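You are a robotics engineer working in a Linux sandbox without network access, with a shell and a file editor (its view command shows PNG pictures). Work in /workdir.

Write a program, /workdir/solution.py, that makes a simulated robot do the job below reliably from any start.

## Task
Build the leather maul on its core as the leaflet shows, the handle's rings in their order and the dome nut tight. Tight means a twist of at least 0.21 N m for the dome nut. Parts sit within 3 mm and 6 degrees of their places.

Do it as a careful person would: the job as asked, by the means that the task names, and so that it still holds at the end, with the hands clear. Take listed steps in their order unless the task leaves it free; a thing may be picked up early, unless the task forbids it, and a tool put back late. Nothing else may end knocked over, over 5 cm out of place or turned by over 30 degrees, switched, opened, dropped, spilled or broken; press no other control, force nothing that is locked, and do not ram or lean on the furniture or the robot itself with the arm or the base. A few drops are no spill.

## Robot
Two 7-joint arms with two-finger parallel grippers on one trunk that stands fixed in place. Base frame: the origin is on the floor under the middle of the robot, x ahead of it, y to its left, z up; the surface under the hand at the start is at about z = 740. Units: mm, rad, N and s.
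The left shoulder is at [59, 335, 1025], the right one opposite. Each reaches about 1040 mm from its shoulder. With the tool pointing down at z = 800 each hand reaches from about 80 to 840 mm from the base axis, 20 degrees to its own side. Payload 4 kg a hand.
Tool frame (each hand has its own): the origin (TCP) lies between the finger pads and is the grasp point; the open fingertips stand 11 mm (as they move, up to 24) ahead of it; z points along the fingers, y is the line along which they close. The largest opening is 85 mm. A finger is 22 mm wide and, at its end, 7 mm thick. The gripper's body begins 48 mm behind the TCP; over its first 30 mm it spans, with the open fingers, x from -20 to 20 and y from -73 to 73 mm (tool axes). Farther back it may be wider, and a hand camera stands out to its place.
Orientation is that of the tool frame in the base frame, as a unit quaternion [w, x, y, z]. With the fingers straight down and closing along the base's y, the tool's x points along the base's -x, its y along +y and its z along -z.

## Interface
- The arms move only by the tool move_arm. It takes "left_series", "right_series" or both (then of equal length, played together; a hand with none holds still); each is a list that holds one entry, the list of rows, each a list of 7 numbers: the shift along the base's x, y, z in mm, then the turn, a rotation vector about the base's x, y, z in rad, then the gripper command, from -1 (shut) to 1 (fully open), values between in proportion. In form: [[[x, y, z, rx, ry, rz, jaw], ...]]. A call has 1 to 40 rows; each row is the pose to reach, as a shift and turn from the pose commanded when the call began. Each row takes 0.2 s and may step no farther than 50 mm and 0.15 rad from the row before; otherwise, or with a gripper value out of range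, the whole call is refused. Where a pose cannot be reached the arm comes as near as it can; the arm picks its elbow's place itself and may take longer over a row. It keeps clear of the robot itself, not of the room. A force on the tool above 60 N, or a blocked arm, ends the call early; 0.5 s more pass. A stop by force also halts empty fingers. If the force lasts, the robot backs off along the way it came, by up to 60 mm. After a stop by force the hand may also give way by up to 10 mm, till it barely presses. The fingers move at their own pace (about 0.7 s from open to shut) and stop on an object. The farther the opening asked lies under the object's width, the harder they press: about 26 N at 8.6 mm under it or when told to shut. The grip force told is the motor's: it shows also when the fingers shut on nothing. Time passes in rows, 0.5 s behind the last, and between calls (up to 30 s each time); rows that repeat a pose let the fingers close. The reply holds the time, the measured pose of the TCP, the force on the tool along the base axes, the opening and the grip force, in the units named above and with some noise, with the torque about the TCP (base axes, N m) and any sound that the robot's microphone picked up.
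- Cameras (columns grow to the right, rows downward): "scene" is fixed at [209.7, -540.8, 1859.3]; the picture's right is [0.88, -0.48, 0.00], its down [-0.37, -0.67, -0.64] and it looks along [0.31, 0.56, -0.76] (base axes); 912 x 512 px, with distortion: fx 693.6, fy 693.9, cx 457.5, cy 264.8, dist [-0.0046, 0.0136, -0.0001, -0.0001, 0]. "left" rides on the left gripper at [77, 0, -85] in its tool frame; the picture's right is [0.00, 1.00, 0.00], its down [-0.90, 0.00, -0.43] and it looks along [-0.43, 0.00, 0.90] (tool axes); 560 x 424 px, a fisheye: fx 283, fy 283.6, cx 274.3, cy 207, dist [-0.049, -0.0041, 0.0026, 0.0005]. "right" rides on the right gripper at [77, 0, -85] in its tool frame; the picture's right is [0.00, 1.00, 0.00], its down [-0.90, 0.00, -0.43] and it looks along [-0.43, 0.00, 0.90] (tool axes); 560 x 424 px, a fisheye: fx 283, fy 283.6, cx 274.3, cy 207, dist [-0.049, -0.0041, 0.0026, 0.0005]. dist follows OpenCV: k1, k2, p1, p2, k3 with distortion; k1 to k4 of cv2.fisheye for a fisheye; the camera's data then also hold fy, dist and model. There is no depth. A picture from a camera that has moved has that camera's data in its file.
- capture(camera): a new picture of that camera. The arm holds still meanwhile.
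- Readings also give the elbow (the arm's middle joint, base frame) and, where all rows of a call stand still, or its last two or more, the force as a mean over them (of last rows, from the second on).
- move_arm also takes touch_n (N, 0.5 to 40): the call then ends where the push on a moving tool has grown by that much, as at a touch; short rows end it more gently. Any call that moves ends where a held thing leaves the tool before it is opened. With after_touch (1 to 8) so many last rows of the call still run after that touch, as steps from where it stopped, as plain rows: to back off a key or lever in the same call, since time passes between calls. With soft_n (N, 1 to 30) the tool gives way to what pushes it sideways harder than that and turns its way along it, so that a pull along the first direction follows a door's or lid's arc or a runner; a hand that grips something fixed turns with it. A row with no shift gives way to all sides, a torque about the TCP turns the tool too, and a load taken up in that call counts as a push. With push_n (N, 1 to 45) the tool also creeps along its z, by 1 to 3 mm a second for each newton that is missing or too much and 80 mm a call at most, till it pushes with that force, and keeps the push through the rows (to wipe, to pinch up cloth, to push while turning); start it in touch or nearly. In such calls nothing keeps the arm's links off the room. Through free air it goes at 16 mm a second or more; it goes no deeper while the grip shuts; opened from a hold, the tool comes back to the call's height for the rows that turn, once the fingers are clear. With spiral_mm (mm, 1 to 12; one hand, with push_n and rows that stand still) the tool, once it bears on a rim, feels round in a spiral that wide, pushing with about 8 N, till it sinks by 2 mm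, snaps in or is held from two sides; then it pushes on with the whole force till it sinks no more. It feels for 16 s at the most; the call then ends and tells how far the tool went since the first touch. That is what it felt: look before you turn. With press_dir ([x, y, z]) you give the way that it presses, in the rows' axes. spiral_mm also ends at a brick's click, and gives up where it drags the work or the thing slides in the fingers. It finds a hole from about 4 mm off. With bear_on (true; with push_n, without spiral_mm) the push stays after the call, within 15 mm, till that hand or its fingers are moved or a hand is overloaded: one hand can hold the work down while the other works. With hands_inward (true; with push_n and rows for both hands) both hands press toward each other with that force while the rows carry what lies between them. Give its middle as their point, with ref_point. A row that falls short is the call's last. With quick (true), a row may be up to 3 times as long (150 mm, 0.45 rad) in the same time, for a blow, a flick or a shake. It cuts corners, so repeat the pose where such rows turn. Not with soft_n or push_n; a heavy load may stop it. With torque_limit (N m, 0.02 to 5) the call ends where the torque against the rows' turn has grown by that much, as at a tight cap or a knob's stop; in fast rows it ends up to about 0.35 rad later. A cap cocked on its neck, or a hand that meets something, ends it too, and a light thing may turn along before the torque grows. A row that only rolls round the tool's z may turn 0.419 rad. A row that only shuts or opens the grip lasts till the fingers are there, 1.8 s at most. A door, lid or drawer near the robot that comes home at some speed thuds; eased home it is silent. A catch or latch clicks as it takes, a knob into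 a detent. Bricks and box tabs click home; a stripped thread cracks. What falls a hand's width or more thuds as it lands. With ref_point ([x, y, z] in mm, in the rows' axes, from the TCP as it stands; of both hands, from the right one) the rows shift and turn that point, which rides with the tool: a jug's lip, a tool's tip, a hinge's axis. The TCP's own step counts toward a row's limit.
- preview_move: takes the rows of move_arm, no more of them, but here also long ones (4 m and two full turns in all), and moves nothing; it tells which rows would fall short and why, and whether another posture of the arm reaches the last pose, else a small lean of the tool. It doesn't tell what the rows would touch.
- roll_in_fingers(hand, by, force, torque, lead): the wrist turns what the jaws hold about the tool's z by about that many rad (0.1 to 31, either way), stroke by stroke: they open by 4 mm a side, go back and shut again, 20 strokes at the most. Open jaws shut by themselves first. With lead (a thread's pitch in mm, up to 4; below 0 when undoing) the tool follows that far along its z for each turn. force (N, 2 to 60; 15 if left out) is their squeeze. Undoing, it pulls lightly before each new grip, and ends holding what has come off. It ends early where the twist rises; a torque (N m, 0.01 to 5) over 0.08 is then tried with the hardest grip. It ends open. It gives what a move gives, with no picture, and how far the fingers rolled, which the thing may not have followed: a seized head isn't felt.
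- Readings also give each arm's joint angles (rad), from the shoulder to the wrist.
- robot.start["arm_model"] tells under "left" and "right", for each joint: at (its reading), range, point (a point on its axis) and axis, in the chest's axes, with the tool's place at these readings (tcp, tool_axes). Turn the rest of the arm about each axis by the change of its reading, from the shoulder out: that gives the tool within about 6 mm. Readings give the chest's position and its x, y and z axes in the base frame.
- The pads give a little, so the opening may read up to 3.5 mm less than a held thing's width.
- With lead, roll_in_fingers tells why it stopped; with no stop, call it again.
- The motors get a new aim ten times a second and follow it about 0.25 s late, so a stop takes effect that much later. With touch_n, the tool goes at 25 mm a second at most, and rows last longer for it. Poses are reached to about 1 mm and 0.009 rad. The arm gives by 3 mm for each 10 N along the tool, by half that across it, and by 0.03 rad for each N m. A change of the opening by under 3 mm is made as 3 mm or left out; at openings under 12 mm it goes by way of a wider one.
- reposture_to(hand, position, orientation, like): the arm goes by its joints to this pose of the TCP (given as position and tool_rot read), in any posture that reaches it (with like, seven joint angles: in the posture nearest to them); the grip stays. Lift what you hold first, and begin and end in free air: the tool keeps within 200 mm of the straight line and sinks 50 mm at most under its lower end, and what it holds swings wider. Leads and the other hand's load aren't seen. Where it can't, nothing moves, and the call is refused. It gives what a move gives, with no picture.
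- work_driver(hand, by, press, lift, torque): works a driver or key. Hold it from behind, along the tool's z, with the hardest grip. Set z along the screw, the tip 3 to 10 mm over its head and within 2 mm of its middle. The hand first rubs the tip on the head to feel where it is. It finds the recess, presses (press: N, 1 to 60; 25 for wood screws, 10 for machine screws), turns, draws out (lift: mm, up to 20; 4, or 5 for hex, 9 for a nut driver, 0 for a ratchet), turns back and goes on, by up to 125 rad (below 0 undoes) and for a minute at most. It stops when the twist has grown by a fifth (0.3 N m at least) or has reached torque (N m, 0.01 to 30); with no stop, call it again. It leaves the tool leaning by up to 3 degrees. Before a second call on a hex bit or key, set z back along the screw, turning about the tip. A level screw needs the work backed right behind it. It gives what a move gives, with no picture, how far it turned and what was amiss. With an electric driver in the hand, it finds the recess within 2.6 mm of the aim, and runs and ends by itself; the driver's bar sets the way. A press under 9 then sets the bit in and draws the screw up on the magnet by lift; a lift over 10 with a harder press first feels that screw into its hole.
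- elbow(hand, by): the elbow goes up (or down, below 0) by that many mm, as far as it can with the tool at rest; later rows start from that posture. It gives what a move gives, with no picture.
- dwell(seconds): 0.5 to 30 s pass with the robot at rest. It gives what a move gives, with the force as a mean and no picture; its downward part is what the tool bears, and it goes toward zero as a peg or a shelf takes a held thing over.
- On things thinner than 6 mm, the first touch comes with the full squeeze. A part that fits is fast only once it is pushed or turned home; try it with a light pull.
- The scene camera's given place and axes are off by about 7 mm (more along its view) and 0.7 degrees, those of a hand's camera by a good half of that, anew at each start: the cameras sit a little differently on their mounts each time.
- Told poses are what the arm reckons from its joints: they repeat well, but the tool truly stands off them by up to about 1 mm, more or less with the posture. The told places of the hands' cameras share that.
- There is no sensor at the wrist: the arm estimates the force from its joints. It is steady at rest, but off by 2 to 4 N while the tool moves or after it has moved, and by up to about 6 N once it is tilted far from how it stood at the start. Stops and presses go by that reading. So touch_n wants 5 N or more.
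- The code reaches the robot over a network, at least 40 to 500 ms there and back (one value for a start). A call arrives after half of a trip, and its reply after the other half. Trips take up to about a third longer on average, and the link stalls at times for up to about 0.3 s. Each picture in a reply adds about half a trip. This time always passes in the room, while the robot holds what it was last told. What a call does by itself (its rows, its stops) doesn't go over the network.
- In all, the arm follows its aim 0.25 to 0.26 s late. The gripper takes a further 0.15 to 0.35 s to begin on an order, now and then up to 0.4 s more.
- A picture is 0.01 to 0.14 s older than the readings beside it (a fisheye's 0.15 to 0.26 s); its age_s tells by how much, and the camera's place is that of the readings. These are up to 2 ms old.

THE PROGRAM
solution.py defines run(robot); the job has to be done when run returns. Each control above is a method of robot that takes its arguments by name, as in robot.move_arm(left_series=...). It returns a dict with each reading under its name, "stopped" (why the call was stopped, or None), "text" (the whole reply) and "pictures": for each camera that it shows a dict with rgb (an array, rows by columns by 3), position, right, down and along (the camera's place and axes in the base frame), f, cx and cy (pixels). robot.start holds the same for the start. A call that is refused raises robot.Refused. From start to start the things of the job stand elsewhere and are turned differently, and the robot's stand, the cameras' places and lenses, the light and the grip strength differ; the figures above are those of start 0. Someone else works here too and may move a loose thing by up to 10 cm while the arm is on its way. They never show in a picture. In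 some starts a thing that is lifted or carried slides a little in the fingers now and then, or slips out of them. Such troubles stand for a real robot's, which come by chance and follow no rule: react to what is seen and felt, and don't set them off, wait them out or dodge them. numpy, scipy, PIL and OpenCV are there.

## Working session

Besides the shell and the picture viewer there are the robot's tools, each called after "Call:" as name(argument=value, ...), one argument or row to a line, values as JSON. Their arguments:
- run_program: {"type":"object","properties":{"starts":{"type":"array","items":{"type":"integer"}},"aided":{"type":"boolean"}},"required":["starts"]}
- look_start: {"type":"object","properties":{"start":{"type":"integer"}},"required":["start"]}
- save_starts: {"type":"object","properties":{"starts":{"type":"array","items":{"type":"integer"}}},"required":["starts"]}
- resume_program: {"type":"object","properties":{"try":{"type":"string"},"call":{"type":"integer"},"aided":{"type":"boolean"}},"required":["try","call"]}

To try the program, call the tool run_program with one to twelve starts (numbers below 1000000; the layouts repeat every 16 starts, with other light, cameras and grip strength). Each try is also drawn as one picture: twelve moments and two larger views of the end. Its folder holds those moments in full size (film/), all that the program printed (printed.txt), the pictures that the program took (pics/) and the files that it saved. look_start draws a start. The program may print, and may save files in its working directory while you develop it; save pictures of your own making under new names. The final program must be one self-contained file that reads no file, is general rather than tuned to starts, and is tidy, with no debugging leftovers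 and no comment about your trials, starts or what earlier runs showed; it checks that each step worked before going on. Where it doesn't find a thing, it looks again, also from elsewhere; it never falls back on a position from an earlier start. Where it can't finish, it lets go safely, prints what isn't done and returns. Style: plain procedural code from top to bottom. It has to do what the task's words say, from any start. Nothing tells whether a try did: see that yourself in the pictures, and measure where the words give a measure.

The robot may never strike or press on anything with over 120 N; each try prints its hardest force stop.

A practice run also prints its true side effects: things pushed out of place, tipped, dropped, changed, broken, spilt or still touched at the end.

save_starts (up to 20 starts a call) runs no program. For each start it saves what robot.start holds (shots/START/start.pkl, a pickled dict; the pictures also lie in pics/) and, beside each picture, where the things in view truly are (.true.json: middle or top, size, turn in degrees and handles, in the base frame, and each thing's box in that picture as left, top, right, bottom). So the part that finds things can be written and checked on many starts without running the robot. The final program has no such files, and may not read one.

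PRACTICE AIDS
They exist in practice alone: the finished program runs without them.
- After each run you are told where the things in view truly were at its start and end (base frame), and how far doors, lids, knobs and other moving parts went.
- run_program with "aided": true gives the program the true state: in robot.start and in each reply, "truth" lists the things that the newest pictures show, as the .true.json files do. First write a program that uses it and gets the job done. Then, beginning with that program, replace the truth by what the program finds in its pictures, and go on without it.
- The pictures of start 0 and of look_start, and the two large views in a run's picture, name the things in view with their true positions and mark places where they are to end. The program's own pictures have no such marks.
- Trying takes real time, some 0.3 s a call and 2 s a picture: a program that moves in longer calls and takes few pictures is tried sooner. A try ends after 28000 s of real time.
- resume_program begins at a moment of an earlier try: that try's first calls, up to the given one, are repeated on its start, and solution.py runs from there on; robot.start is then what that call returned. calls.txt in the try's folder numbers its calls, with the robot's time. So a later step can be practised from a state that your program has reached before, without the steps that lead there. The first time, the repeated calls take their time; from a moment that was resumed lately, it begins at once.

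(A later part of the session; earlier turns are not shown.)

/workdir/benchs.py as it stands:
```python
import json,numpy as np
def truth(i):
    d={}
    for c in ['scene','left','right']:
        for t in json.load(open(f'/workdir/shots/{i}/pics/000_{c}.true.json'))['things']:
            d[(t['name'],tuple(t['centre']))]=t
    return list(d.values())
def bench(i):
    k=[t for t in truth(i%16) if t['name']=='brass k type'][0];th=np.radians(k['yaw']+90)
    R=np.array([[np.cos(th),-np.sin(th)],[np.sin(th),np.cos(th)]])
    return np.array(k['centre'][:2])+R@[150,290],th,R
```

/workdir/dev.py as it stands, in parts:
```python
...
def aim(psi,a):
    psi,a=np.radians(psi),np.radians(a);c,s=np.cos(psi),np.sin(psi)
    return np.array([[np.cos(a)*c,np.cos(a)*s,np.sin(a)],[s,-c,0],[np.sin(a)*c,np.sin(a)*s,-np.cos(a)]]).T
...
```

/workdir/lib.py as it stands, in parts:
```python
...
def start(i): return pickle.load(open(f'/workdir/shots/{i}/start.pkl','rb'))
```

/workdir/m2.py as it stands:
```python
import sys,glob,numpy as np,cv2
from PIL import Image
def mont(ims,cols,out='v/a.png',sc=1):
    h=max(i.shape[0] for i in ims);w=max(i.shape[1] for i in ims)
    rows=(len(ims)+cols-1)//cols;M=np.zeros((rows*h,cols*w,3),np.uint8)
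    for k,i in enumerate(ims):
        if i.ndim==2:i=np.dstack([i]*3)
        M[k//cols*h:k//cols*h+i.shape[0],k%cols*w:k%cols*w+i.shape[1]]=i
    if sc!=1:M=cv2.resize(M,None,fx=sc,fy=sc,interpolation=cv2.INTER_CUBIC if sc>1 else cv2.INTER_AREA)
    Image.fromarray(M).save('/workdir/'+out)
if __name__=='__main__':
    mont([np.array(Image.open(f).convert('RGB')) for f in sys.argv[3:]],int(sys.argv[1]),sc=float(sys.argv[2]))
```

```bash
cd /workdir; cut -c1-520 runs/007_start0/printed.txt | sed -e 's/left_//g' -e 's/the commanded pose is now the measured one//' | head -32; python3 -c "
from m2 import *
import pickle
s=pickle.load(open('runs/007_start0/shots.pkl','rb'))
print(len(s),[i for i,x in enumerate(s) if x[0]=='scene'])
mont([cv2.resize(x[1]['rgb'][140:400,150:410],None,fx=1.2,fy=1.2) for x in s if x[0]=='left'][-24:],6)
"
```

```text
go right [ 400 -250 1160] err [-0.1  0.   0.2] [0. 0. 0.] stop None F [-1.8, -0.1, -0.2] gap 85.2 t 1.9 J [0.391, 0.08, 0.183, 1.41, -0.014, 1.651, 2.932] elb [94.0, -322.1, 1444.1]
mv [ 500.  220. 1080.] 360 0 err [-0.4 -0.2 -0.1] [-0.11  0.    0.  ] stop  F [0.9, 0.9, -1.1] gap 85.2 t 7.6
mv [822.63 241.55 805.39] -20 24 err [-0.03  0.05 -0.09] [-0.1  -0.13 -0.15] stop  F [-0.4, 0.8, 1.7] gap 76.4 t 14.6
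mv [822.63 241.55 805.39] -20 24 err [0.07 0.15 0.41] [-0.21 -0.11 -0.17] stop  F [-0.4, 1.0, 1.3] gap 53.6 t 16.4
mv [ 634.33  170.2  1056.89] 0 24 err [-0.03 -0.4  -0.19] [-0.22 -0.01 -0.05] stop  F [0.3, -0.8, -1.8] gap 53.6 t 21.0
[([638.0, 170.0, 1023.0], 0)]
head (2.5, 0) after [  1.97   0.2  -24.59] False 29.3 [([639.0, 170.0, 974.0], 2)]
head (0, 1) after [-0.03  1.3   1.71] True 35.3 [([637.0, 171.0, 999.0], 2)]
  spiral [  0.87   0.3  -78.49] time: 44.7 | position: [635.2, 170.5, 953.4] | contact_force: [-0.8, -0.2, -0.3] | mean force: [-0.36, -0.32, 0.39] | moment: [-0.19, -0.14, -0.03] | finger_gap: 52.4 | finger_force: 23.6 | the left tool went since the first touch: [1.0, -1.1, -80.3] [([638.0, 170.0, 919.0], 1)]
head (-1, 0) after [ -0.83   0.3  -24.49] False 54.5 [([637.0, 170.0, 973.0], 1)]
mv [633.5  170.5  853.89] 0 24 err [ 0.9  -0.1   0.31] [-0.18 -0.13  0.31] stop  F [2.9, -2.1, -1.1] gap 52.4 t 61.7
mv [633.5  170.5  835.89] 0 24 err [ 0.9   0.   10.01] [-0.07  0.1   0.34] stop stopped in row 9 (left hand): the force on the tool changed  F [-1.2, -0.6, 1.4] gap 52.4 t 64.2
left to go 7.011844109721778 [([638.0, 170.0, 812.0], 1)]
mv [634.4 170.5 845.9] 0 24 err [-0.3  0.2  0. ] [-0.07  0.1   0.34] stop  F [0.3, -0.4, -0.5] gap 68.0 t 66.4
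[([638.0, 170.0, 806.0], 0)]
mv [ 634.4  170.5 1030. ] 0 24 err [-0.3 -0.1 -0.2] [-0.07  0.1   0.34] stop  F [-0.6, 0.7, 0.1] gap 68.0 t 69.3
mv [542.85  37.42 766.84] -40 24 err [-0.45  0.18 -0.34] [-0.09 -0.02  0.41] stop  F [0.0, 2.1, 0.2] gap 64.0 t 76.0
mv [542.85  37.42 766.84] -40 24 err [0.05 0.38 0.36] [-0.03 -0.07  0.06] stop  F [-0.8, -0.1, 2.9] gap 41.2 t 77.8
mv [ 633.46  170.2  1018.34] 0 24 err [ 0.24  0.2  -0.84] [ 0.11 -0.13  0.02] stop  F [0.1, -1.1, 1.2] gap 41.2 t 82.2
[([639.0, 170.0, 994.0], 0)]
guard (2.5, 0) after [3.44 0.5  0.46] True 87.9 [([642.0, 170.0, 971.0], 6)]
  spiral [ -0.56   0.5  -79.14] time: 96.9 | position: [632.9, 170.7, 914.2] | contact_force: [-0.6, -1.2, 0.4] | mean force: [-0.7, -0.49, 2.08] | moment: [0.28, 0.12, 0.15] | finger_gap: 40.8 | finger_force: 24.6 | the left tool went since the first touch: [-3.1, 0.0, -78.8] [([638.0, 170.0, 892.0], 8)]
guard (0, 1) after [ -0.06   0.7  -22.34] False 106.8 [([638.0, 170.0, 949.0], 9)]
mv [633.4  170.9  879.34] 0 24 err [-0.1  -0.3  -0.14] [-0.67 -0.24 -0.14] stop  F [0.0, -1.6, 3.0] gap 40.8 t 111.6
mv [633.4  170.9  861.34] 0 24 err [-0.3  -0.7   2.86] [-0.45 -0.24 -0.1 ] stop  F [-1.4, 0.7, 6.3] gap 40.8 t 114.8
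left to go -0.13520743717594996 [([638.0, 170.0, 842.0], 0)]
mv [633.1 170.2 864.2] 0 24 err [ 0.7 -0.3 -0.5] [-0.45 -0.24 -0.1 ] stop  F [-1.2, -2.1, -0.3] gap 56.0 t 116.6
[([638.0, 170.0, 842.0], 0)]
mv [ 633.1  170.2 1030. ] 0 24 err [-0.1  0.1 -0.3] [-0.47 -0.24  0.02] stop  F [0.8, -0.8, 0.5] gap 56.0 t 119.4
mv [671.21 -19.32 768.42] -40 24 err [ 0.09  0.12 -0.92] [-0.66  0.16 -0.08] stop  F [0.8, -0.1, 1.7] gap 48.0 t 126.2
mv [671.21 -19.32 768.42] -40 24 err [ 0.19  0.02 -0.52] [-0.66  0.16 -0.08] stop  F [0.7, -0.2, 1.8] gap 26.0 t 128.2
mv [ 632.75  170.2  1019.92] 0 24 err [0.45 0.3  0.08] [-0.5  -0.24  0.13] stop  F [0.5, -0.9, 0.5] gap 26.0 t 132.7
33 [8, 17, 31]
```

View /workdir/v/a.png

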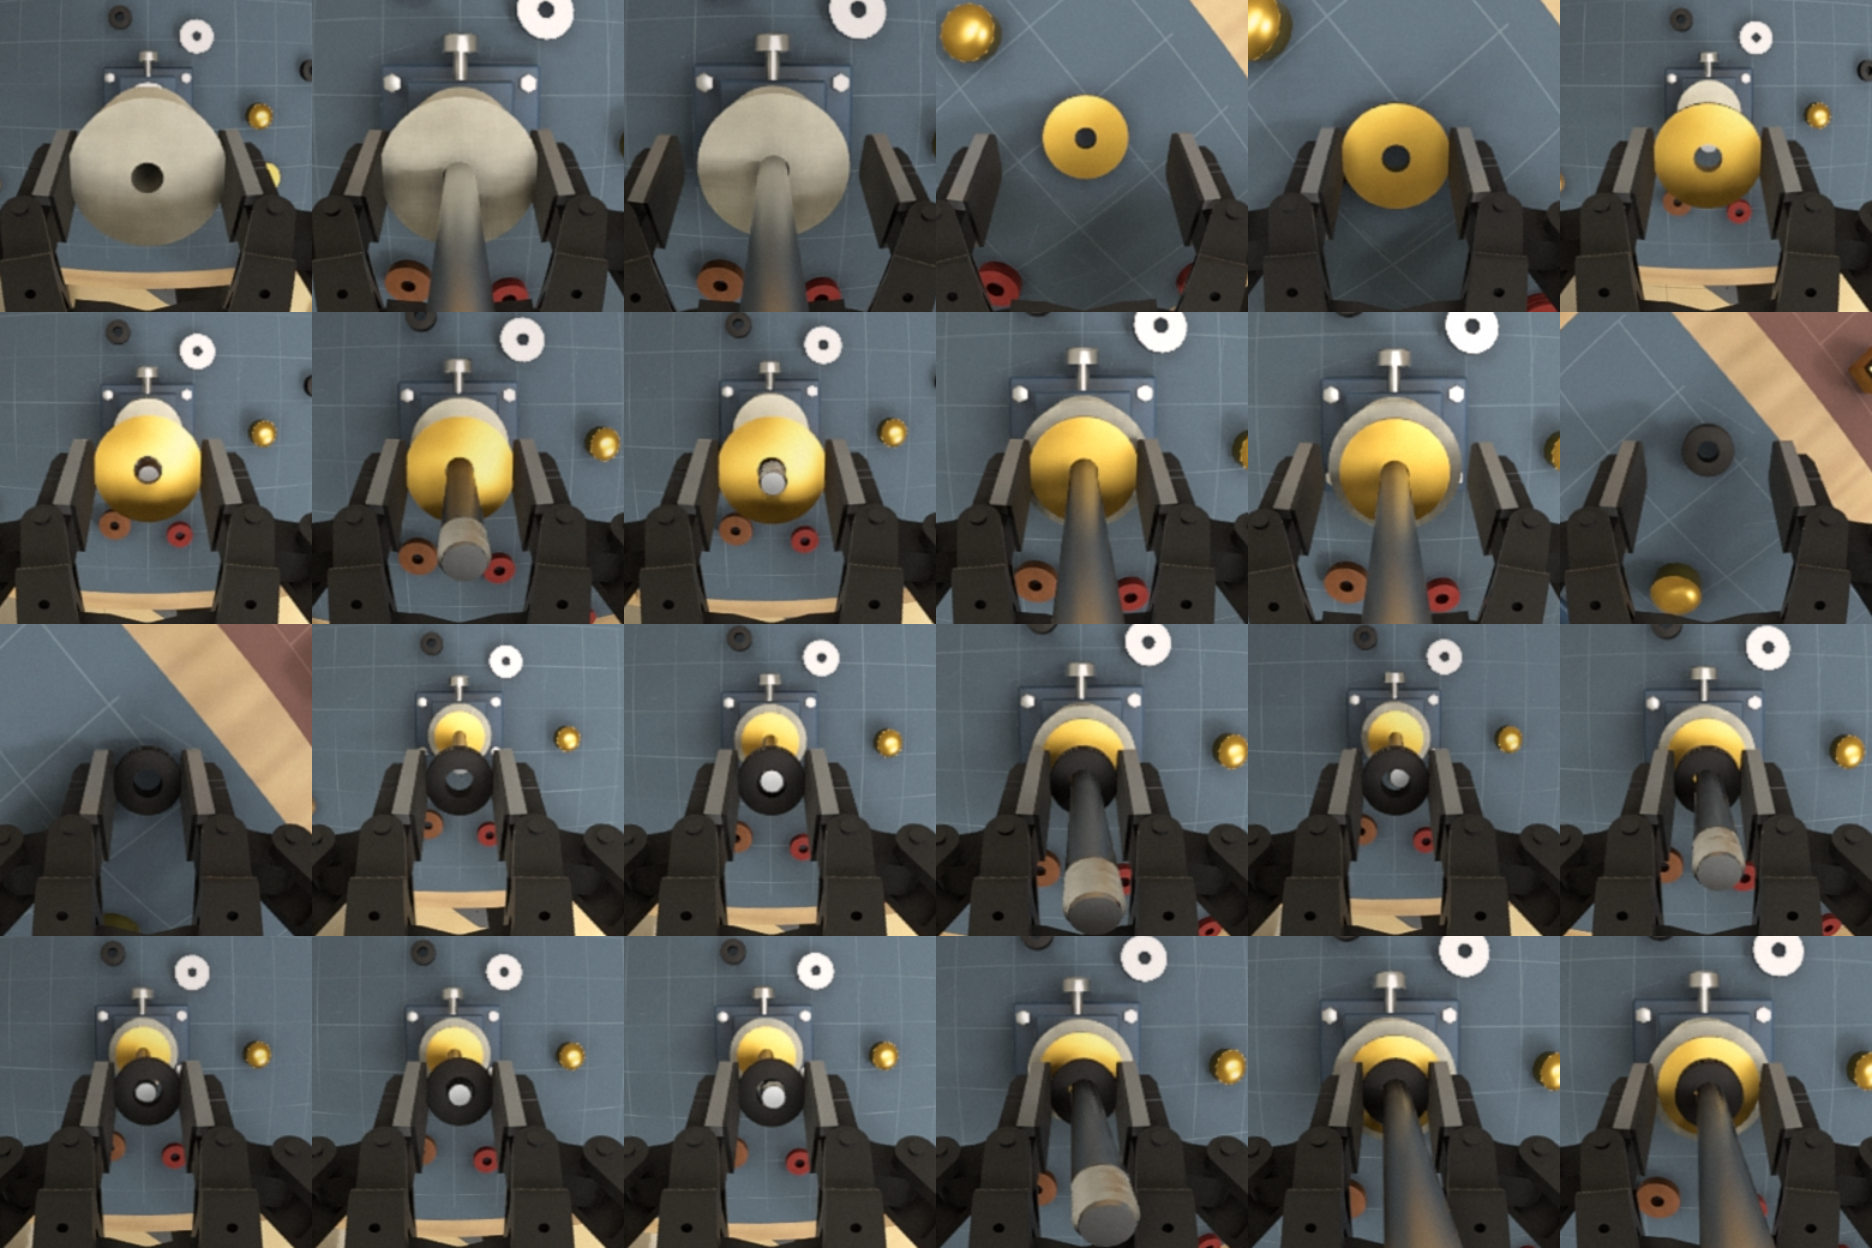

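```bash
cd /workdir; cat > k1.py <<'E'
from lib import *
from dev import aim
s=start(0);M=s['arm_model']['left'];print(M['tool_axes'])
pts=np.array(M['point'])+s['chest position'];ax=np.array(M['axis']);ax/=np.linalg.norm(ax,axis=1)[:,None];at=np.array(M['at']);tcp=np.array(M['tcp'])+s['chest position'];TA=np.array(M['tool_axes']).T
def fk(q):
    R=np.eye(3);t=np.zeros(3);P=[];A=[]
    for i in range(7):
        P.append(R@pts[i]+t);A.append(R@ax[i]);r=Ro.from_rotvec(ax[i]*(q[i]-at[i])).as_matrix()
        t=t+R@(pts[i]-r@pts[i]);R=R@r
    return R@tcp+t,R@TA,np.array(P),np.array(A)
def ik(q,p,R,W=np.ones(7)):
    for _ in range(4):
        p0,R0,P,A=fk(q);J=np.vstack([np.cross(A,p-P).T/300,A.T])*W;e=np.r_[(p-p0)/300,Ro.from_matrix(R@R0.T).as_rotvec()]
        q=q+W*(J.T@np.linalg.solve(J@J.T+1e-4*np.eye(6),e))
    return q
sh=pickle.load(open('runs/004_start0/shots.pkl','rb'))
seq=[([500,220,1080],-90,0),([500,220,1080],0,0),([560,190,1020],0,29),([648,180,1020],0,29),([640,180,990],0,29),([640,180,990],-40,29),([640,180,990],30,29),([600,180,1000],30,0),([600,180,1000],-60,0),([600,180,1000],0,0),([520,120,900],0,29),([520,120,820],0,29),([520,120,1000],0,29),([700,150,1010],0,70),([500,200,1050],0,0)]
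q=at.copy();cur=np.r_[s['left_position'],-180,0]
for k,(p,psi,a) in enumerate(seq):
    g=np.r_[p,psi,a]
    for t in np.linspace(0,1,16)[1:]:
        x=cur+(g-cur)*t;q=ik(q,x[:3],aim(x[3],x[4]))
    cur=g;r=sh[k][2];qq=np.array(r['left_joint angles'])
    print(q-qq,fk(q)[2][3]-r['left_elbow'],'fk err',fk(qq)[0]-r['left_position'])
E
python3 k1.py
```

```text
[[-1.0, 0.0, 0.0008], [0.0, 1.0, 0.0002], [-0.0008, 0.0002, -1.0]]
[ 0.   -0.    0.01  0.   -0.01 -0.    0.  ] [-1.4  -0.08  0.64] fk err [-0.25 -0.03 -0.55]
[ 0.01  0.    0.03 -0.   -0.01  0.01  0.01] [ 0.61 -2.44 -0.88] fk err [-0.26 -1.06  0.49]
[ 0.03 -0.    0.03  0.   -0.01 -0.01  0.01] [-1.13 -2.41  0.02] fk err [-0.26  0.33  0.04]
[ 0.02  0.    0.03 -0.   -0.02  0.    0.01] [-0.52 -3.4  -0.37] fk err [ 0.22  0.6  -0.48]
[ 0.02  0.    0.03 -0.   -0.02  0.    0.02] [ 0.31 -2.98 -0.94] fk err [-0.8  -0.42 -0.87]
[ 0.02 -0.    0.03  0.   -0.03  0.    0.02] [-0.28 -3.81  0.45] fk err [0.35 0.86 0.  ]
[ 0.02  0.    0.03  0.   -0.02 -0.01  0.02] [-1.88 -3.15 -0.41] fk err [-0.18  0.08  0.02]
[ 0.02  0.    0.03 -0.   -0.01  0.    0.01] [-1.37 -5.42 -1.  ] fk err [ 0.03  0.33 -0.13]
[-0.    0.    0.   -0.01 -0.01  0.01  0.  ] [ 1.13 -0.04 -1.43] fk err [-0.59  0.62 -0.56]
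[ 0.01  0.    0.01 -0.   -0.    0.    0.  ] [ 0.01 -1.93 -0.65] fk err [-0.06  0.47 -0.16]
[ 0.01  0.    0.01 -0.   -0.02 -0.    0.01] [-1.2  -2.14 -0.29] fk err [-0.06  0.04  0.22]
[ 0.   -0.    0.   -0.   -0.01  0.    0.01] [-0.49 -0.53 -0.51] fk err [-0.44  0.02 -0.08]
[-0.01  0.   -0.   -0.   -0.    0.    0.01] [ 0.96 -0.03  0.06] fk err [-0.41 -0.46 -0.64]
[ 0.02  0.05  0.06  0.    0.07 -0.03 -0.12] [ -2.14 -13.74 -17.  ] fk err [0.07 0.75 0.02]
[-0.13  0.01 -0.19 -0.01  0.07  0.   -0.05] [ 5.97 18.79 -0.83] fk err [-0.44 -0.44 -0.55]
```

```bash
cd /workdir; mkdir -p src; cat > src/a_head.py <<'E'
"""Build the stacked leather maul on its core.

One hand does the work.  It leans so that its camera looks straight down and the core passes
between the gripper's body and the camera; so every part is led down the core to its place.
Units: mm, degrees for headings and leans, N.  A pose is (x, y, z, heading, lean): the heading
is the side of the hand's camera, and the fingers lean toward it.
"""
from types import SimpleNamespace as Record

import cv2
import numpy as np
from scipy.optimize import least_squares
from scipy.spatial.transform import Rotation

# The parts (radius, height) and the leaflet's order.
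SIZE = {"head": (27.0, 64.0), "guard": (21.0, 8.0), "black": (13.0, 12.0), "red": (14.5, 12.0),
        "beige": (16.0, 12.0), "brown": (17.5, 12.0), "pommel": (18.0, 12.0), "nut": (14.5, 22.0)}
ORDER = ["head", "guard", "black", "red", "beige", "brown", "brown", "beige", "red", "black",
         "pommel", "nut"]
HOLE_RADIUS = 5.2

# The core; heights are over the bench top.
FLANGE_RADIUS, FLANGE_HEIGHT = 24.0, 34.0
TIP_RADIUS, TIP_HEIGHT, THREAD_LENGTH = 4.2, 226.5, 12.0

# The workplace, from the core: "back" runs away from the bench's front edge, "left" to the wall.
BENCH_TOP = 740.0
MAT_SIZE, MAT_MIDDLE = (360.0, 444.0), -40.0
FRONT_EDGE, WALL = -250.0, 320.0

LEAN = 24.0
UP = np.array([0.0, 0.0, 1.0])


class Trouble(Exception):
    """The job cannot go on."""
E
cat > src/b_camera.py <<'E'


# ---------------------------------------------------------------- cameras

def make_view(picture, mount=np.zeros(6)):
    """A picture with its camera's pose, corrected by the mount's shift and turn."""
    axes = np.array([picture["right"], picture["down"], picture["along"]], float).T
    return Record(picture=picture, rgb=picture["rgb"].astype(np.float32),
                  position=picture["position"] + axes @ mount[:3],
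                  axes=axes @ Rotation.from_rotvec(mount[3:]).as_matrix())


def project(view, points):
    """Pixels of points given in the base frame."""
    lens, k = view.picture, view.picture["dist"]
    x, y, z = np.moveaxis((points - view.position) @ view.axes, -1, 0)
    across = np.hypot(x, y) + 1e-9
    if lens["model"] == "fisheye":
        angle = np.arctan2(across, z)
        out = angle * np.polyval([k[3], k[2], k[1], k[0], 1.0], angle ** 2)
    else:
        slope = across / np.maximum(z, 1e-3)
        out = slope * np.polyval([k[4], k[1], k[0], 1.0], slope ** 2)
    return np.stack([lens["f"] * out * x / across + lens["cx"],
                     lens["fy"] * out * y / across + lens["cy"]], -1)


def colours_at(view, points):
    """Colours at a grid of points, and which of the points the picture covers."""
    pixels = np.clip(project(view, points), -1e4, 1e4).astype(np.float32)
    u, v = pixels[..., 0], pixels[..., 1]
    rows, columns = view.rgb.shape[:2]
    seen = (u > 2) & (u < columns - 3) & (v > 2) & (v < rows - 3)
    if view.picture["model"] == "fisheye":
        seen &= np.hypot(u - view.picture["cx"], v - view.picture["cy"]) < 0.95 * view.picture["f"]
    return cv2.remap(view.rgb, u, v, cv2.INTER_CUBIC), seen


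def flat_grid(middle, heading, half_sizes, step, height):
    """Level grid of points; its first index runs along the heading, its second to the left."""
    ahead, left = (np.arange(-half, half + step / 2, step) for half in half_sizes)
    c, s = np.cos(np.radians(heading)), np.sin(np.radians(heading))
    ahead, left = np.meshgrid(ahead, left, indexing="ij")
    return np.stack([middle[0] + c * ahead - s * left, middle[1] + s * ahead + c * left,
                     np.full(ahead.shape, float(height))], -1)


def direction(heading):
    return np.array([np.cos(np.radians(heading)), np.sin(np.radians(heading)), 0.0])


# ---------------------------------------------------------------- the workplace

def find_mat(views, middle, reach, headings, step):
    """The blue mat's middle and heading, and the share of it that the views show."""
    ground = flat_grid(middle, 0, (reach + 320, reach + 320), step, BENCH_TOP)
    votes = np.zeros(ground.shape[:2], np.float32)
    for view in views:
        rgb, seen = colours_at(view, ground)
        blue = (rgb[..., 2] - rgb[..., 0]) / (rgb[..., 2] + rgb[..., 0] + 30)
        votes += seen * ((blue > 0.05) * 1.0 - (blue < -0.12))
    votes = np.clip(votes, -1, 1)
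    inner = tuple(int(size / step / 2) * 2 + 1 for size in MAT_SIZE[::-1])
    outer = tuple(size + 2 * int(28 / step) for size in inner)
    best = None
    for heading in headings:
        grid = flat_grid(middle, heading, (reach + 320, reach + 320), step, BENCH_TOP)
        index = ((grid - ground[0, 0]) / step).astype(np.float32)
        turned = cv2.remap(votes, index[..., 1], index[..., 0], cv2.INTER_LINEAR)
        inside = cv2.boxFilter(turned, -1, inner, normalize=False, borderType=cv2.BORDER_CONSTANT)
        around = cv2.boxFilter(turned, -1, outer, normalize=False, borderType=cv2.BORDER_CONSTANT)
        score = 2 * inside - around
        at = np.unravel_index(score.argmax(), score.shape)
        if best is None or score[at] > best[0]:
            best = (score[at], grid[at], heading, inside[at] / np.prod(inner))
    _, place, heading, share = best
    if direction(heading) @ place < 0:
        heading += 180
    return place, (heading + 180) % 360 - 180, share
E
cat > t0.py <<'E'
import pickle,time
exec(open('src/a_head.py').read()+open('src/b_camera.py').read())
from benchs import *
np.set_printoptions(precision=2,suppress=True,linewidth=200)
import glob
for i in sorted(int(p.split('/')[1]) for p in glob.glob('shots/*')):
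    s=pickle.load(open(f'shots/{i}/start.pkl','rb'));vs=[make_view(p) for p in s['pictures'].values()];t=time.time()
    p,h,sh=find_mat(vs,(500,0),700,np.arange(-90,90,3),8)
    p,h,sh=find_mat(vs,p,30,h+np.arange(-4,4.1,.5),3)
    c,th,R=bench(i);print(i,(p-MAT_MIDDLE*direction(h))[:2]-c,h-np.degrees(th),round(sh,2),round(time.time()-t,2),[round(find_mat([v],p,30,[h],3)[2],2) for v in vs])
E
python3 t0.py
```

```text
0 [ 3. -5.] 0.0 0.85 0.21 [np.float64(0.64), np.float64(0.76), np.float64(0.78)]
1 [0. 6.] 0.0 0.77 0.19 [np.float64(0.74), np.float64(0.66), np.float64(0.67)]
2 [ 0. -7.] 0.0 0.75 0.2 [np.float64(0.69), np.float64(0.69), np.float64(0.7)]
3 [-6. -3.] 0.0 0.64 0.2 [np.float64(0.77), np.float64(-0.04), np.float64(-0.06)]
4 [ 0. -5.] 0.0 0.79 0.21 [np.float64(0.79), np.float64(0.69), np.float64(0.71)]
5 [-2.  1.] 0.0 0.81 0.16 [np.float64(0.67), np.float64(0.77), np.float64(0.72)]
6 [-10.  -8.] 0.0 0.67 0.15 [np.float64(0.55), np.float64(-0.1), np.float64(0.67)]
7 [ 4. -5.] 0.0 0.72 0.16 [np.float64(0.66), np.float64(0.44), np.float64(0.76)]
8 [3. 0.] 0.0 0.67 0.22 [np.float64(0.68), np.float64(-0.15), np.float64(0.66)]
9 [-6. -7.] 0.0 0.78 0.22 [np.float64(0.68), np.float64(0.7), np.float64(0.76)]
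10 [ 4.01 -3.33] -0.5 0.78 0.24 [np.float64(0.78), np.float64(0.68), np.float64(0.7)]
11 [7. 5.] 0.0 0.41 0.21 [np.float64(0.28), np.float64(0.48), np.float64(-0.08)]
12 [ -535.   -1019.65] -137.0 -0.01 0.21 [np.float64(0.0), np.float64(-0.0), np.float64(0.0)]
13 [-5. -4.] 0.0 0.52 0.22 [np.float64(0.33), np.float64(0.52), np.float64(0.01)]
14 [ -7. -13.] 0.0 0.59 0.22 [np.float64(0.68), np.float64(-0.02), np.float64(0.31)]
15 [-0.35 -0.28] 0.0 0.82 0.21 [np.float64(0.71), np.float64(0.71), np.float64(0.57)]
```

Call:
save_starts(
  starts=[16,17,18,19,20,21,22,23,24,25,26,27,28,29,30,31,47,63,79,95],
)

```text
shots/16: start.pkl, pics/000_scene.true.json, pics/000_right.true.json, pics/000_left.true.json
shots/17: start.pkl, pics/000_scene.true.json, pics/000_right.true.json, pics/000_left.true.json
shots/18: start.pkl, pics/000_scene.true.json, pics/000_right.true.json, pics/000_left.true.json
shots/19: start.pkl, pics/000_scene.true.json, pics/000_right.true.json, pics/000_left.true.json
shots/20: start.pkl, pics/000_scene.true.json, pics/000_right.true.json, pics/000_left.true.json
shots/21: start.pkl, pics/000_scene.true.json, pics/000_right.true.json, pics/000_left.true.json
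shots/22: start.pkl, pics/000_scene.true.json, pics/000_right.true.json, pics/000_left.true.json
shots/23: start.pkl, pics/000_scene.true.json, pics/000_right.true.json, pics/000_left.true.json
shots/24: start.pkl, pics/000_scene.true.json, pics/000_right.true.json, pics/000_left.true.json
shots/25: start.pkl, pics/000_scene.true.json, pics/000_right.true.json, pics/000_left.true.json
shots/26: start.pkl, pics/000_scene.true.json, pics/000_right.true.json, pics/000_left.true.json
shots/27: start.pkl, pics/000_scene.true.json, pics/000_right.true.json, pics/000_left.true.json
shots/28: start.pkl, pics/000_scene.true.json, pics/000_right.true.json, pics/000_left.true.json
shots/29: start.pkl, pics/000_scene.true.json, pics/000_right.true.json, pics/000_left.true.json
shots/30: start.pkl, pics/000_scene.true.json, pics/000_right.true.json, pics/000_left.true.json
shots/31: start.pkl, pics/000_scene.true.json, pics/000_right.true.json, pics/000_left.true.json
shots/47: start.pkl, pics/000_scene.true.json, pics/000_right.true.json, pics/000_left.true.json
shots/63: start.pkl, pics/000_scene.true.json, pics/000_right.true.json, pics/000_left.true.json
shots/79: start.pkl, pics/000_scene.true.json, pics/000_right.true.json, pics/000_left.true.json
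shots/95: start.pkl, pics/000_scene.true.json, pics/000_right.true.json, pics/000_left.true.json
```

```bash
cd /workdir; cat > t1.py <<'E'
import pickle,time
exec(open('src/a_head.py').read()+open('src/b_camera.py').read())
from benchs import *
np.set_printoptions(precision=2,suppress=True,linewidth=200)
import glob
rows=[]
for i in sorted(int(p.split('/')[1]) for p in glob.glob('shots/*')):
    s=pickle.load(open(f'shots/{i}/start.pkl','rb'));c,th,R=bench(i)
    for n,p in s['pictures'].items():
        v=make_view(p)
        def med(b,l,hb,hl):
            rgb,seen=colours_at(v,flat_grid(c+R@[b,l],np.degrees(th),(hb,hl),4,740));x=rgb[seen]
            if len(x)<10: return np.full(3,np.nan)
            x=x[x.sum(1)>=np.median(x.sum(1))];return np.median(x,0)
        mat=med(-60,0,140,200);wood=med(-100,270,130,25)
        im=cv2.blur(v.rgb,(5,5))[::4,::4].reshape(-1,3);im=im[(im.mean(1)>60)&(im.max(1)<250)];lr=np.log((im[:,2]+5)/(im[:,0]+5))
        f=lambda x:np.log((x[2]+5)/(x[0]+5))
        rows.append([i,*mat,*wood,f(mat),f(wood),*np.percentile(lr,[5,15,50,90,97])])
rows=np.array(rows)
print(rows[:42]);
for k in range(9,14): d=rows[:,7]-rows[:,k];print(k,np.nanpercentile(d,[0,5,50,95,100]),np.nanpercentile(rows[:,8]-rows[:,k],[0,5,50,95,100]))
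print(np.nanpercentile(rows[:,7],[0,5,50,95,100]),np.nanpercentile(rows[:,8],[0,5,50,95,100]))
E
python3 t1.py
```

```text
[[  0.    92.42 102.46 107.24 200.25 190.16 178.51   0.14  -0.11  -0.63  -0.45  -0.19  -0.09   0.15]
 [  0.    88.19 105.99 114.59 179.92 154.9  107.74   0.25  -0.49  -0.57  -0.43  -0.25   0.24   0.27]
 [  0.    94.8  107.68 114.52 190.34 157.08 110.06   0.18  -0.53  -0.59  -0.5   -0.16   0.19   0.2 ]
 [  1.    82.63  89.94  96.93 166.41 132.21  95.31   0.15  -0.54  -0.59  -0.4   -0.18  -0.07   0.16]
 [  1.    91.23 100.2  107.21 183.25 145.79 100.43   0.15  -0.58  -0.64  -0.53  -0.34   0.16   0.18]
 [  1.   106.7  114.93 125.52 207.94 164.95 117.94   0.16  -0.55  -0.59  -0.5   -0.19   0.16   0.17]
 [  2.    81.28  89.84  94.31 166.64 133.46  88.79   0.14  -0.6   -0.61  -0.47  -0.2    0.06   0.15]
 [  2.    79.31  88.79  94.57 162.01 131.32  88.83   0.17  -0.58  -0.6   -0.51  -0.24   0.16   0.18]
 [  2.   108.8  120.1  127.59 219.6  178.13 124.     0.15  -0.55  -0.63  -0.52  -0.24   0.11   0.16]
 [  3.    88.99 103.19 108.41 166.81 140.03  93.12   0.19  -0.56  -0.52  -0.27  -0.14  -0.04   0.2 ]
 [  3.   105.11 112.48 113.68 201.44 157.23 101.24   0.07  -0.66  -0.74  -0.6   -0.48   0.07   0.09]
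 [  3.   110.13 117.75 119.8  210.33 164.85 109.61   0.08  -0.63  -0.73  -0.61  -0.34   0.08   0.09]
 [  4.    88.86 100.7  110.7  177.88 145.82 102.41   0.21  -0.53  -0.53  -0.44  -0.14   0.19   0.23]
 [  4.    65.38  74.86  84.14 133.93 109.11  77.06   0.24  -0.53  -0.51  -0.45  -0.22   0.23   0.25]
 [  4.    83.92  94.16 102.87 157.1  129.25  92.08   0.19  -0.51  -0.54  -0.47  -0.14   0.22   0.22]
 [  5.    88.19  95.89 100.36 174.16 142.1   96.43   0.12  -0.57  -0.59  -0.33  -0.2   -0.09   0.14]
 [  5.    73.68  83.13  86.28 155.05 130.04  96.51   0.15  -0.46  -0.62  -0.53  -0.41   0.15   0.17]
 [  5.    80.02  87.63  93.17 163.27 130.83  90.12   0.14  -0.57  -0.61  -0.53  -0.2    0.14   0.16]
 [  6.    81.97  90.87  93.7  152.46 124.77  83.45   0.13  -0.58  -0.59  -0.24  -0.17  -0.07   0.15]
 [  6.    92.48  98.37 100.18 176.39 136.81  88.34   0.08  -0.66  -0.75  -0.63  -0.51   0.07   0.09]
 [  6.    87.15  98.41 102.02 170.82 142.34  97.97   0.15  -0.54  -0.61  -0.5   -0.22   0.     0.18]
 [  7.    87.78  97.   100.   179.89 144.22  95.17   0.12  -0.61  -0.59  -0.37  -0.2   -0.12   0.14]
 [  7.    77.35  85.47  88.66 158.63 126.48  83.07   0.13  -0.62  -0.67  -0.58  -0.46  -0.04   0.15]
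 [  7.    86.15 102.54 111.68 181.76 157.46 110.59   0.25  -0.48  -0.53  -0.46  -0.12   0.25   0.26]
 [  8.    71.52  83.05  88.63 142.47 117.67  80.57   0.2   -0.54  -0.51  -0.26  -0.12  -0.01   0.23]
 [  8.    85.    86.94  88.44 169.55 125.73  82.26   0.04  -0.69  -0.73  -0.64  -0.45  -0.07   0.06]
 [  8.    83.24  92.72  97.2  171.75 140.22  95.77   0.15  -0.56  -0.62  -0.51  -0.21   0.05   0.18]
 [  9.    77.93  91.24 100.69 153.96 128.77  91.84   0.24  -0.5   -0.49  -0.23  -0.1    0.01   0.25]
 [  9.    78.77  87.35  95.5  163.54 130.4   90.07   0.18  -0.57  -0.57  -0.5   -0.29   0.18   0.2 ]
 [  9.    93.76 107.8  121.21 192.08 161.27 119.44   0.25  -0.46  -0.48  -0.39  -0.16   0.25   0.26]
 [ 10.    77.16  84.93  92.57 149.61 118.35  83.3    0.17  -0.56  -0.58  -0.5   -0.18  -0.04   0.17]
 [ 10.    74.78  81.78  87.02 138.4  107.06  71.25   0.14  -0.63  -0.63  -0.56  -0.29   0.14   0.15]
 [ 10.    91.62 102.05 109.06 173.92 140.7   97.38   0.17  -0.56  -0.57  -0.51  -0.27   0.17   0.18]
 [ 11.    89.34  96.54  99.56 155.84 124.59  84.     0.1   -0.59  -0.86  -0.54  -0.24  -0.14  -0.03]
 [ 11.    95.67 103.85 107.71 172.89 138.55  91.8    0.11  -0.61  -0.65  -0.57  -0.36   0.11   0.13]
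 [ 11.   105.07 112.87 113.94 186.7  146.93  95.18   0.08  -0.65  -0.68  -0.6   -0.32   0.08   0.09]
 [ 12.    87.01  92.43  92.25 166.64 133.26  88.51   0.06  -0.61  -0.81  -0.55  -0.28  -0.19  -0.1 ]
 [ 12.    81.62  87.93  88.54 164.41 129.75  82.53   0.08  -0.66  -0.74  -0.63  -0.45   0.08   0.09]
 [ 12.    97.98 103.24 101.82 195.59 151.34  96.21   0.04  -0.68  -0.75  -0.65  -0.3    0.04   0.05]
 [ 13.    85.96  94.07  95.64 181.38 146.05  95.19   0.1   -0.62  -0.63  -0.44  -0.21  -0.1    0.12]
 [ 13.    84.17  93.65  95.14 174.23 140.63  91.47   0.12  -0.62  -0.69  -0.59  -0.43   0.11   0.14]
 [ 13.    82.68  90.44  90.21 170.82 137.25  89.31   0.08  -0.62  -0.69  -0.6   -0.31   0.09   0.1 ]]
9 [0.7  0.71 0.76 0.83 0.96] [-0.04 -0.02  0.04  0.13  0.52]
10 [0.36 0.44 0.67 0.7  0.71] [-0.35 -0.29 -0.06 -0.02  0.33]
11 [0.29 0.31 0.36 0.55 0.59] [-0.43 -0.41 -0.35 -0.16  0.08]
12 [-0.04 -0.01  0.01  0.24  0.25] [-0.78 -0.75 -0.7  -0.49 -0.02]
13 [-0.06 -0.04 -0.02 -0.    0.18] [-0.79 -0.77 -0.74 -0.65 -0.26]
[-0.    0.05  0.14  0.24  0.31] [-0.72 -0.67 -0.58 -0.46 -0.11]
```

```bash
cd /workdir; python3 - <<'E'
s=open('src/b_camera.py').read()
s=s.replace('''def find_mat(''','''def blueness(rgb):
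    rgb = np.maximum(rgb, 0)
    return np.log((rgb[..., 2] + 5) / (rgb[..., 0] + 5))


def wood_blueness(view):
    """The blueness that the bench's wood has under this camera's colour cast."""
    rgb = cv2.blur(view.rgb, (5, 5))[::4, ::4].reshape(-1, 3)
    low, middle = np.percentile(blueness(rgb[(rgb.mean(1) > 50) & (rgb.max(1) < 250)]), [5, 50])
    return max(low, middle - 0.45)


def find_mat(''')
s=s.replace('''        blue = (rgb[..., 2] - rgb[..., 0]) / (rgb[..., 2] + rgb[..., 0] + 30)
        votes += seen * ((blue > 0.05) * 1.0 - (blue < -0.12))
''','''        blue = blueness(cv2.blur(rgb, (2, 2), anchor=(0, 0))) - wood_blueness(view)
        votes += seen * ((blue > 0.6) * 1.0 - (blue < 0.3))
''').replace("cv2.blur(rgb, (2, 2), anchor=(0, 0))","cv2.blur(rgb, (3, 3))")
open('src/b_camera.py','w').write(s)
E
sed -i 's/\[round(find_mat(\[v\],p,30,\[h\],3)\[2\],2) for v in vs\]/np.array([find_mat([v],p,30,[h],3)[2] for v in vs])/' t0.py; python3 t0.py
```

```text
0 [ 3. -5.] 0.0 0.87 0.25 [0.71 0.78 0.8 ]
1 [0. 6.] 0.0 0.8 0.23 [0.77 0.72 0.7 ]
2 [ 0. -7.] 0.0 0.79 0.18 [0.73 0.72 0.75]
3 [-6.  0.] 0.0 0.86 0.17 [0.76 0.8  0.81]
4 [ 2. -5.] 0.0 0.78 0.21 [0.77 0.68 0.71]
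5 [-3.  0.] 0.0 0.85 0.21 [0.75 0.81 0.77]
6 [-8. -2.] 0.0 0.8 0.21 [0.59 0.67 0.73]
7 [ 1. -5.] 0.0 0.8 0.22 [0.75 0.62 0.77]
8 [3. 1.] 0.0 0.8 0.19 [0.66 0.69 0.72]
9 [-9. -7.] 0.0 0.77 0.21 [0.65 0.72 0.73]
10 [ 4.01 -3.33] -0.5 0.8 0.21 [0.8  0.77 0.73]
11 [4. 5.] 0.0 0.78 0.19 [0.8  0.7  0.72]
12 [-11.   3.] 0.0 0.84 0.17 [0.82 0.73 0.74]
13 [-2. -4.] 0.0 0.81 0.17 [0.75 0.74 0.74]
14 [ -0.94 -10.72] -1.0 0.8 0.2 [0.66 0.67 0.78]
15 [-2.47  1.85] 0.0 0.83 0.17 [0.71 0.71 0.69]
16 [ 6. -5.] 0.0 0.85 0.17 [0.76 0.79 0.76]
17 [ 5. -8.] 0.0 0.8 0.18 [0.74 0.77 0.74]
18 [ 3. -7.] 0.0 0.8 0.22 [0.81 0.73 0.71]
19 [  0. -11.] 0.0 0.8 0.24 [0.47 0.74 0.76]
20 [-1. -5.] 0.0 0.79 0.23 [0.71 0.76 0.74]
21 [ 3. -2.] 0.0 0.86 0.22 [0.78 0.77 0.81]
22 [-3.  0.] 0.0 0.82 0.22 [0.64 0.73 0.75]
23 [ 1. -7.] 0.0 0.76 0.22 [0.7  0.61 0.69]
24 [ -5. -11.] 0.0 0.8 0.21 [0.76 0.7  0.72]
25 [ 1. -4.] 0.0 0.79 0.17 [0.7  0.73 0.73]
26 [7. 3.] 0.0 0.83 0.17 [0.82 0.77 0.73]
27 [-4.  2.] 0.0 0.83 0.17 [0.7  0.81 0.73]
28 [-2. -5.] 0.0 0.83 0.17 [0.8  0.79 0.75]
29 [-2. -2.] 0.0 0.83 0.18 [0.76 0.73 0.72]
30 [  7. -10.] 0.0 0.83 0.23 [0.64 0.7  0.72]
31 [ 3.89 -7.35] 0.0 0.79 0.23 [0.8  0.65 0.66]
47 [-2.17 -2.16] 0.5 0.8 0.23 [0.69 0.68 0.74]
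63 [-0.83  0.64] 0.5 0.79 0.23 [0.73 0.69 0.69]
79 [-2.21  2.09] 0.5 0.79 0.22 [0.67 0.68 0.73]
95 [-0.56 -3.36] -0.5 0.84 0.22 [0.79 0.69 0.72]
```

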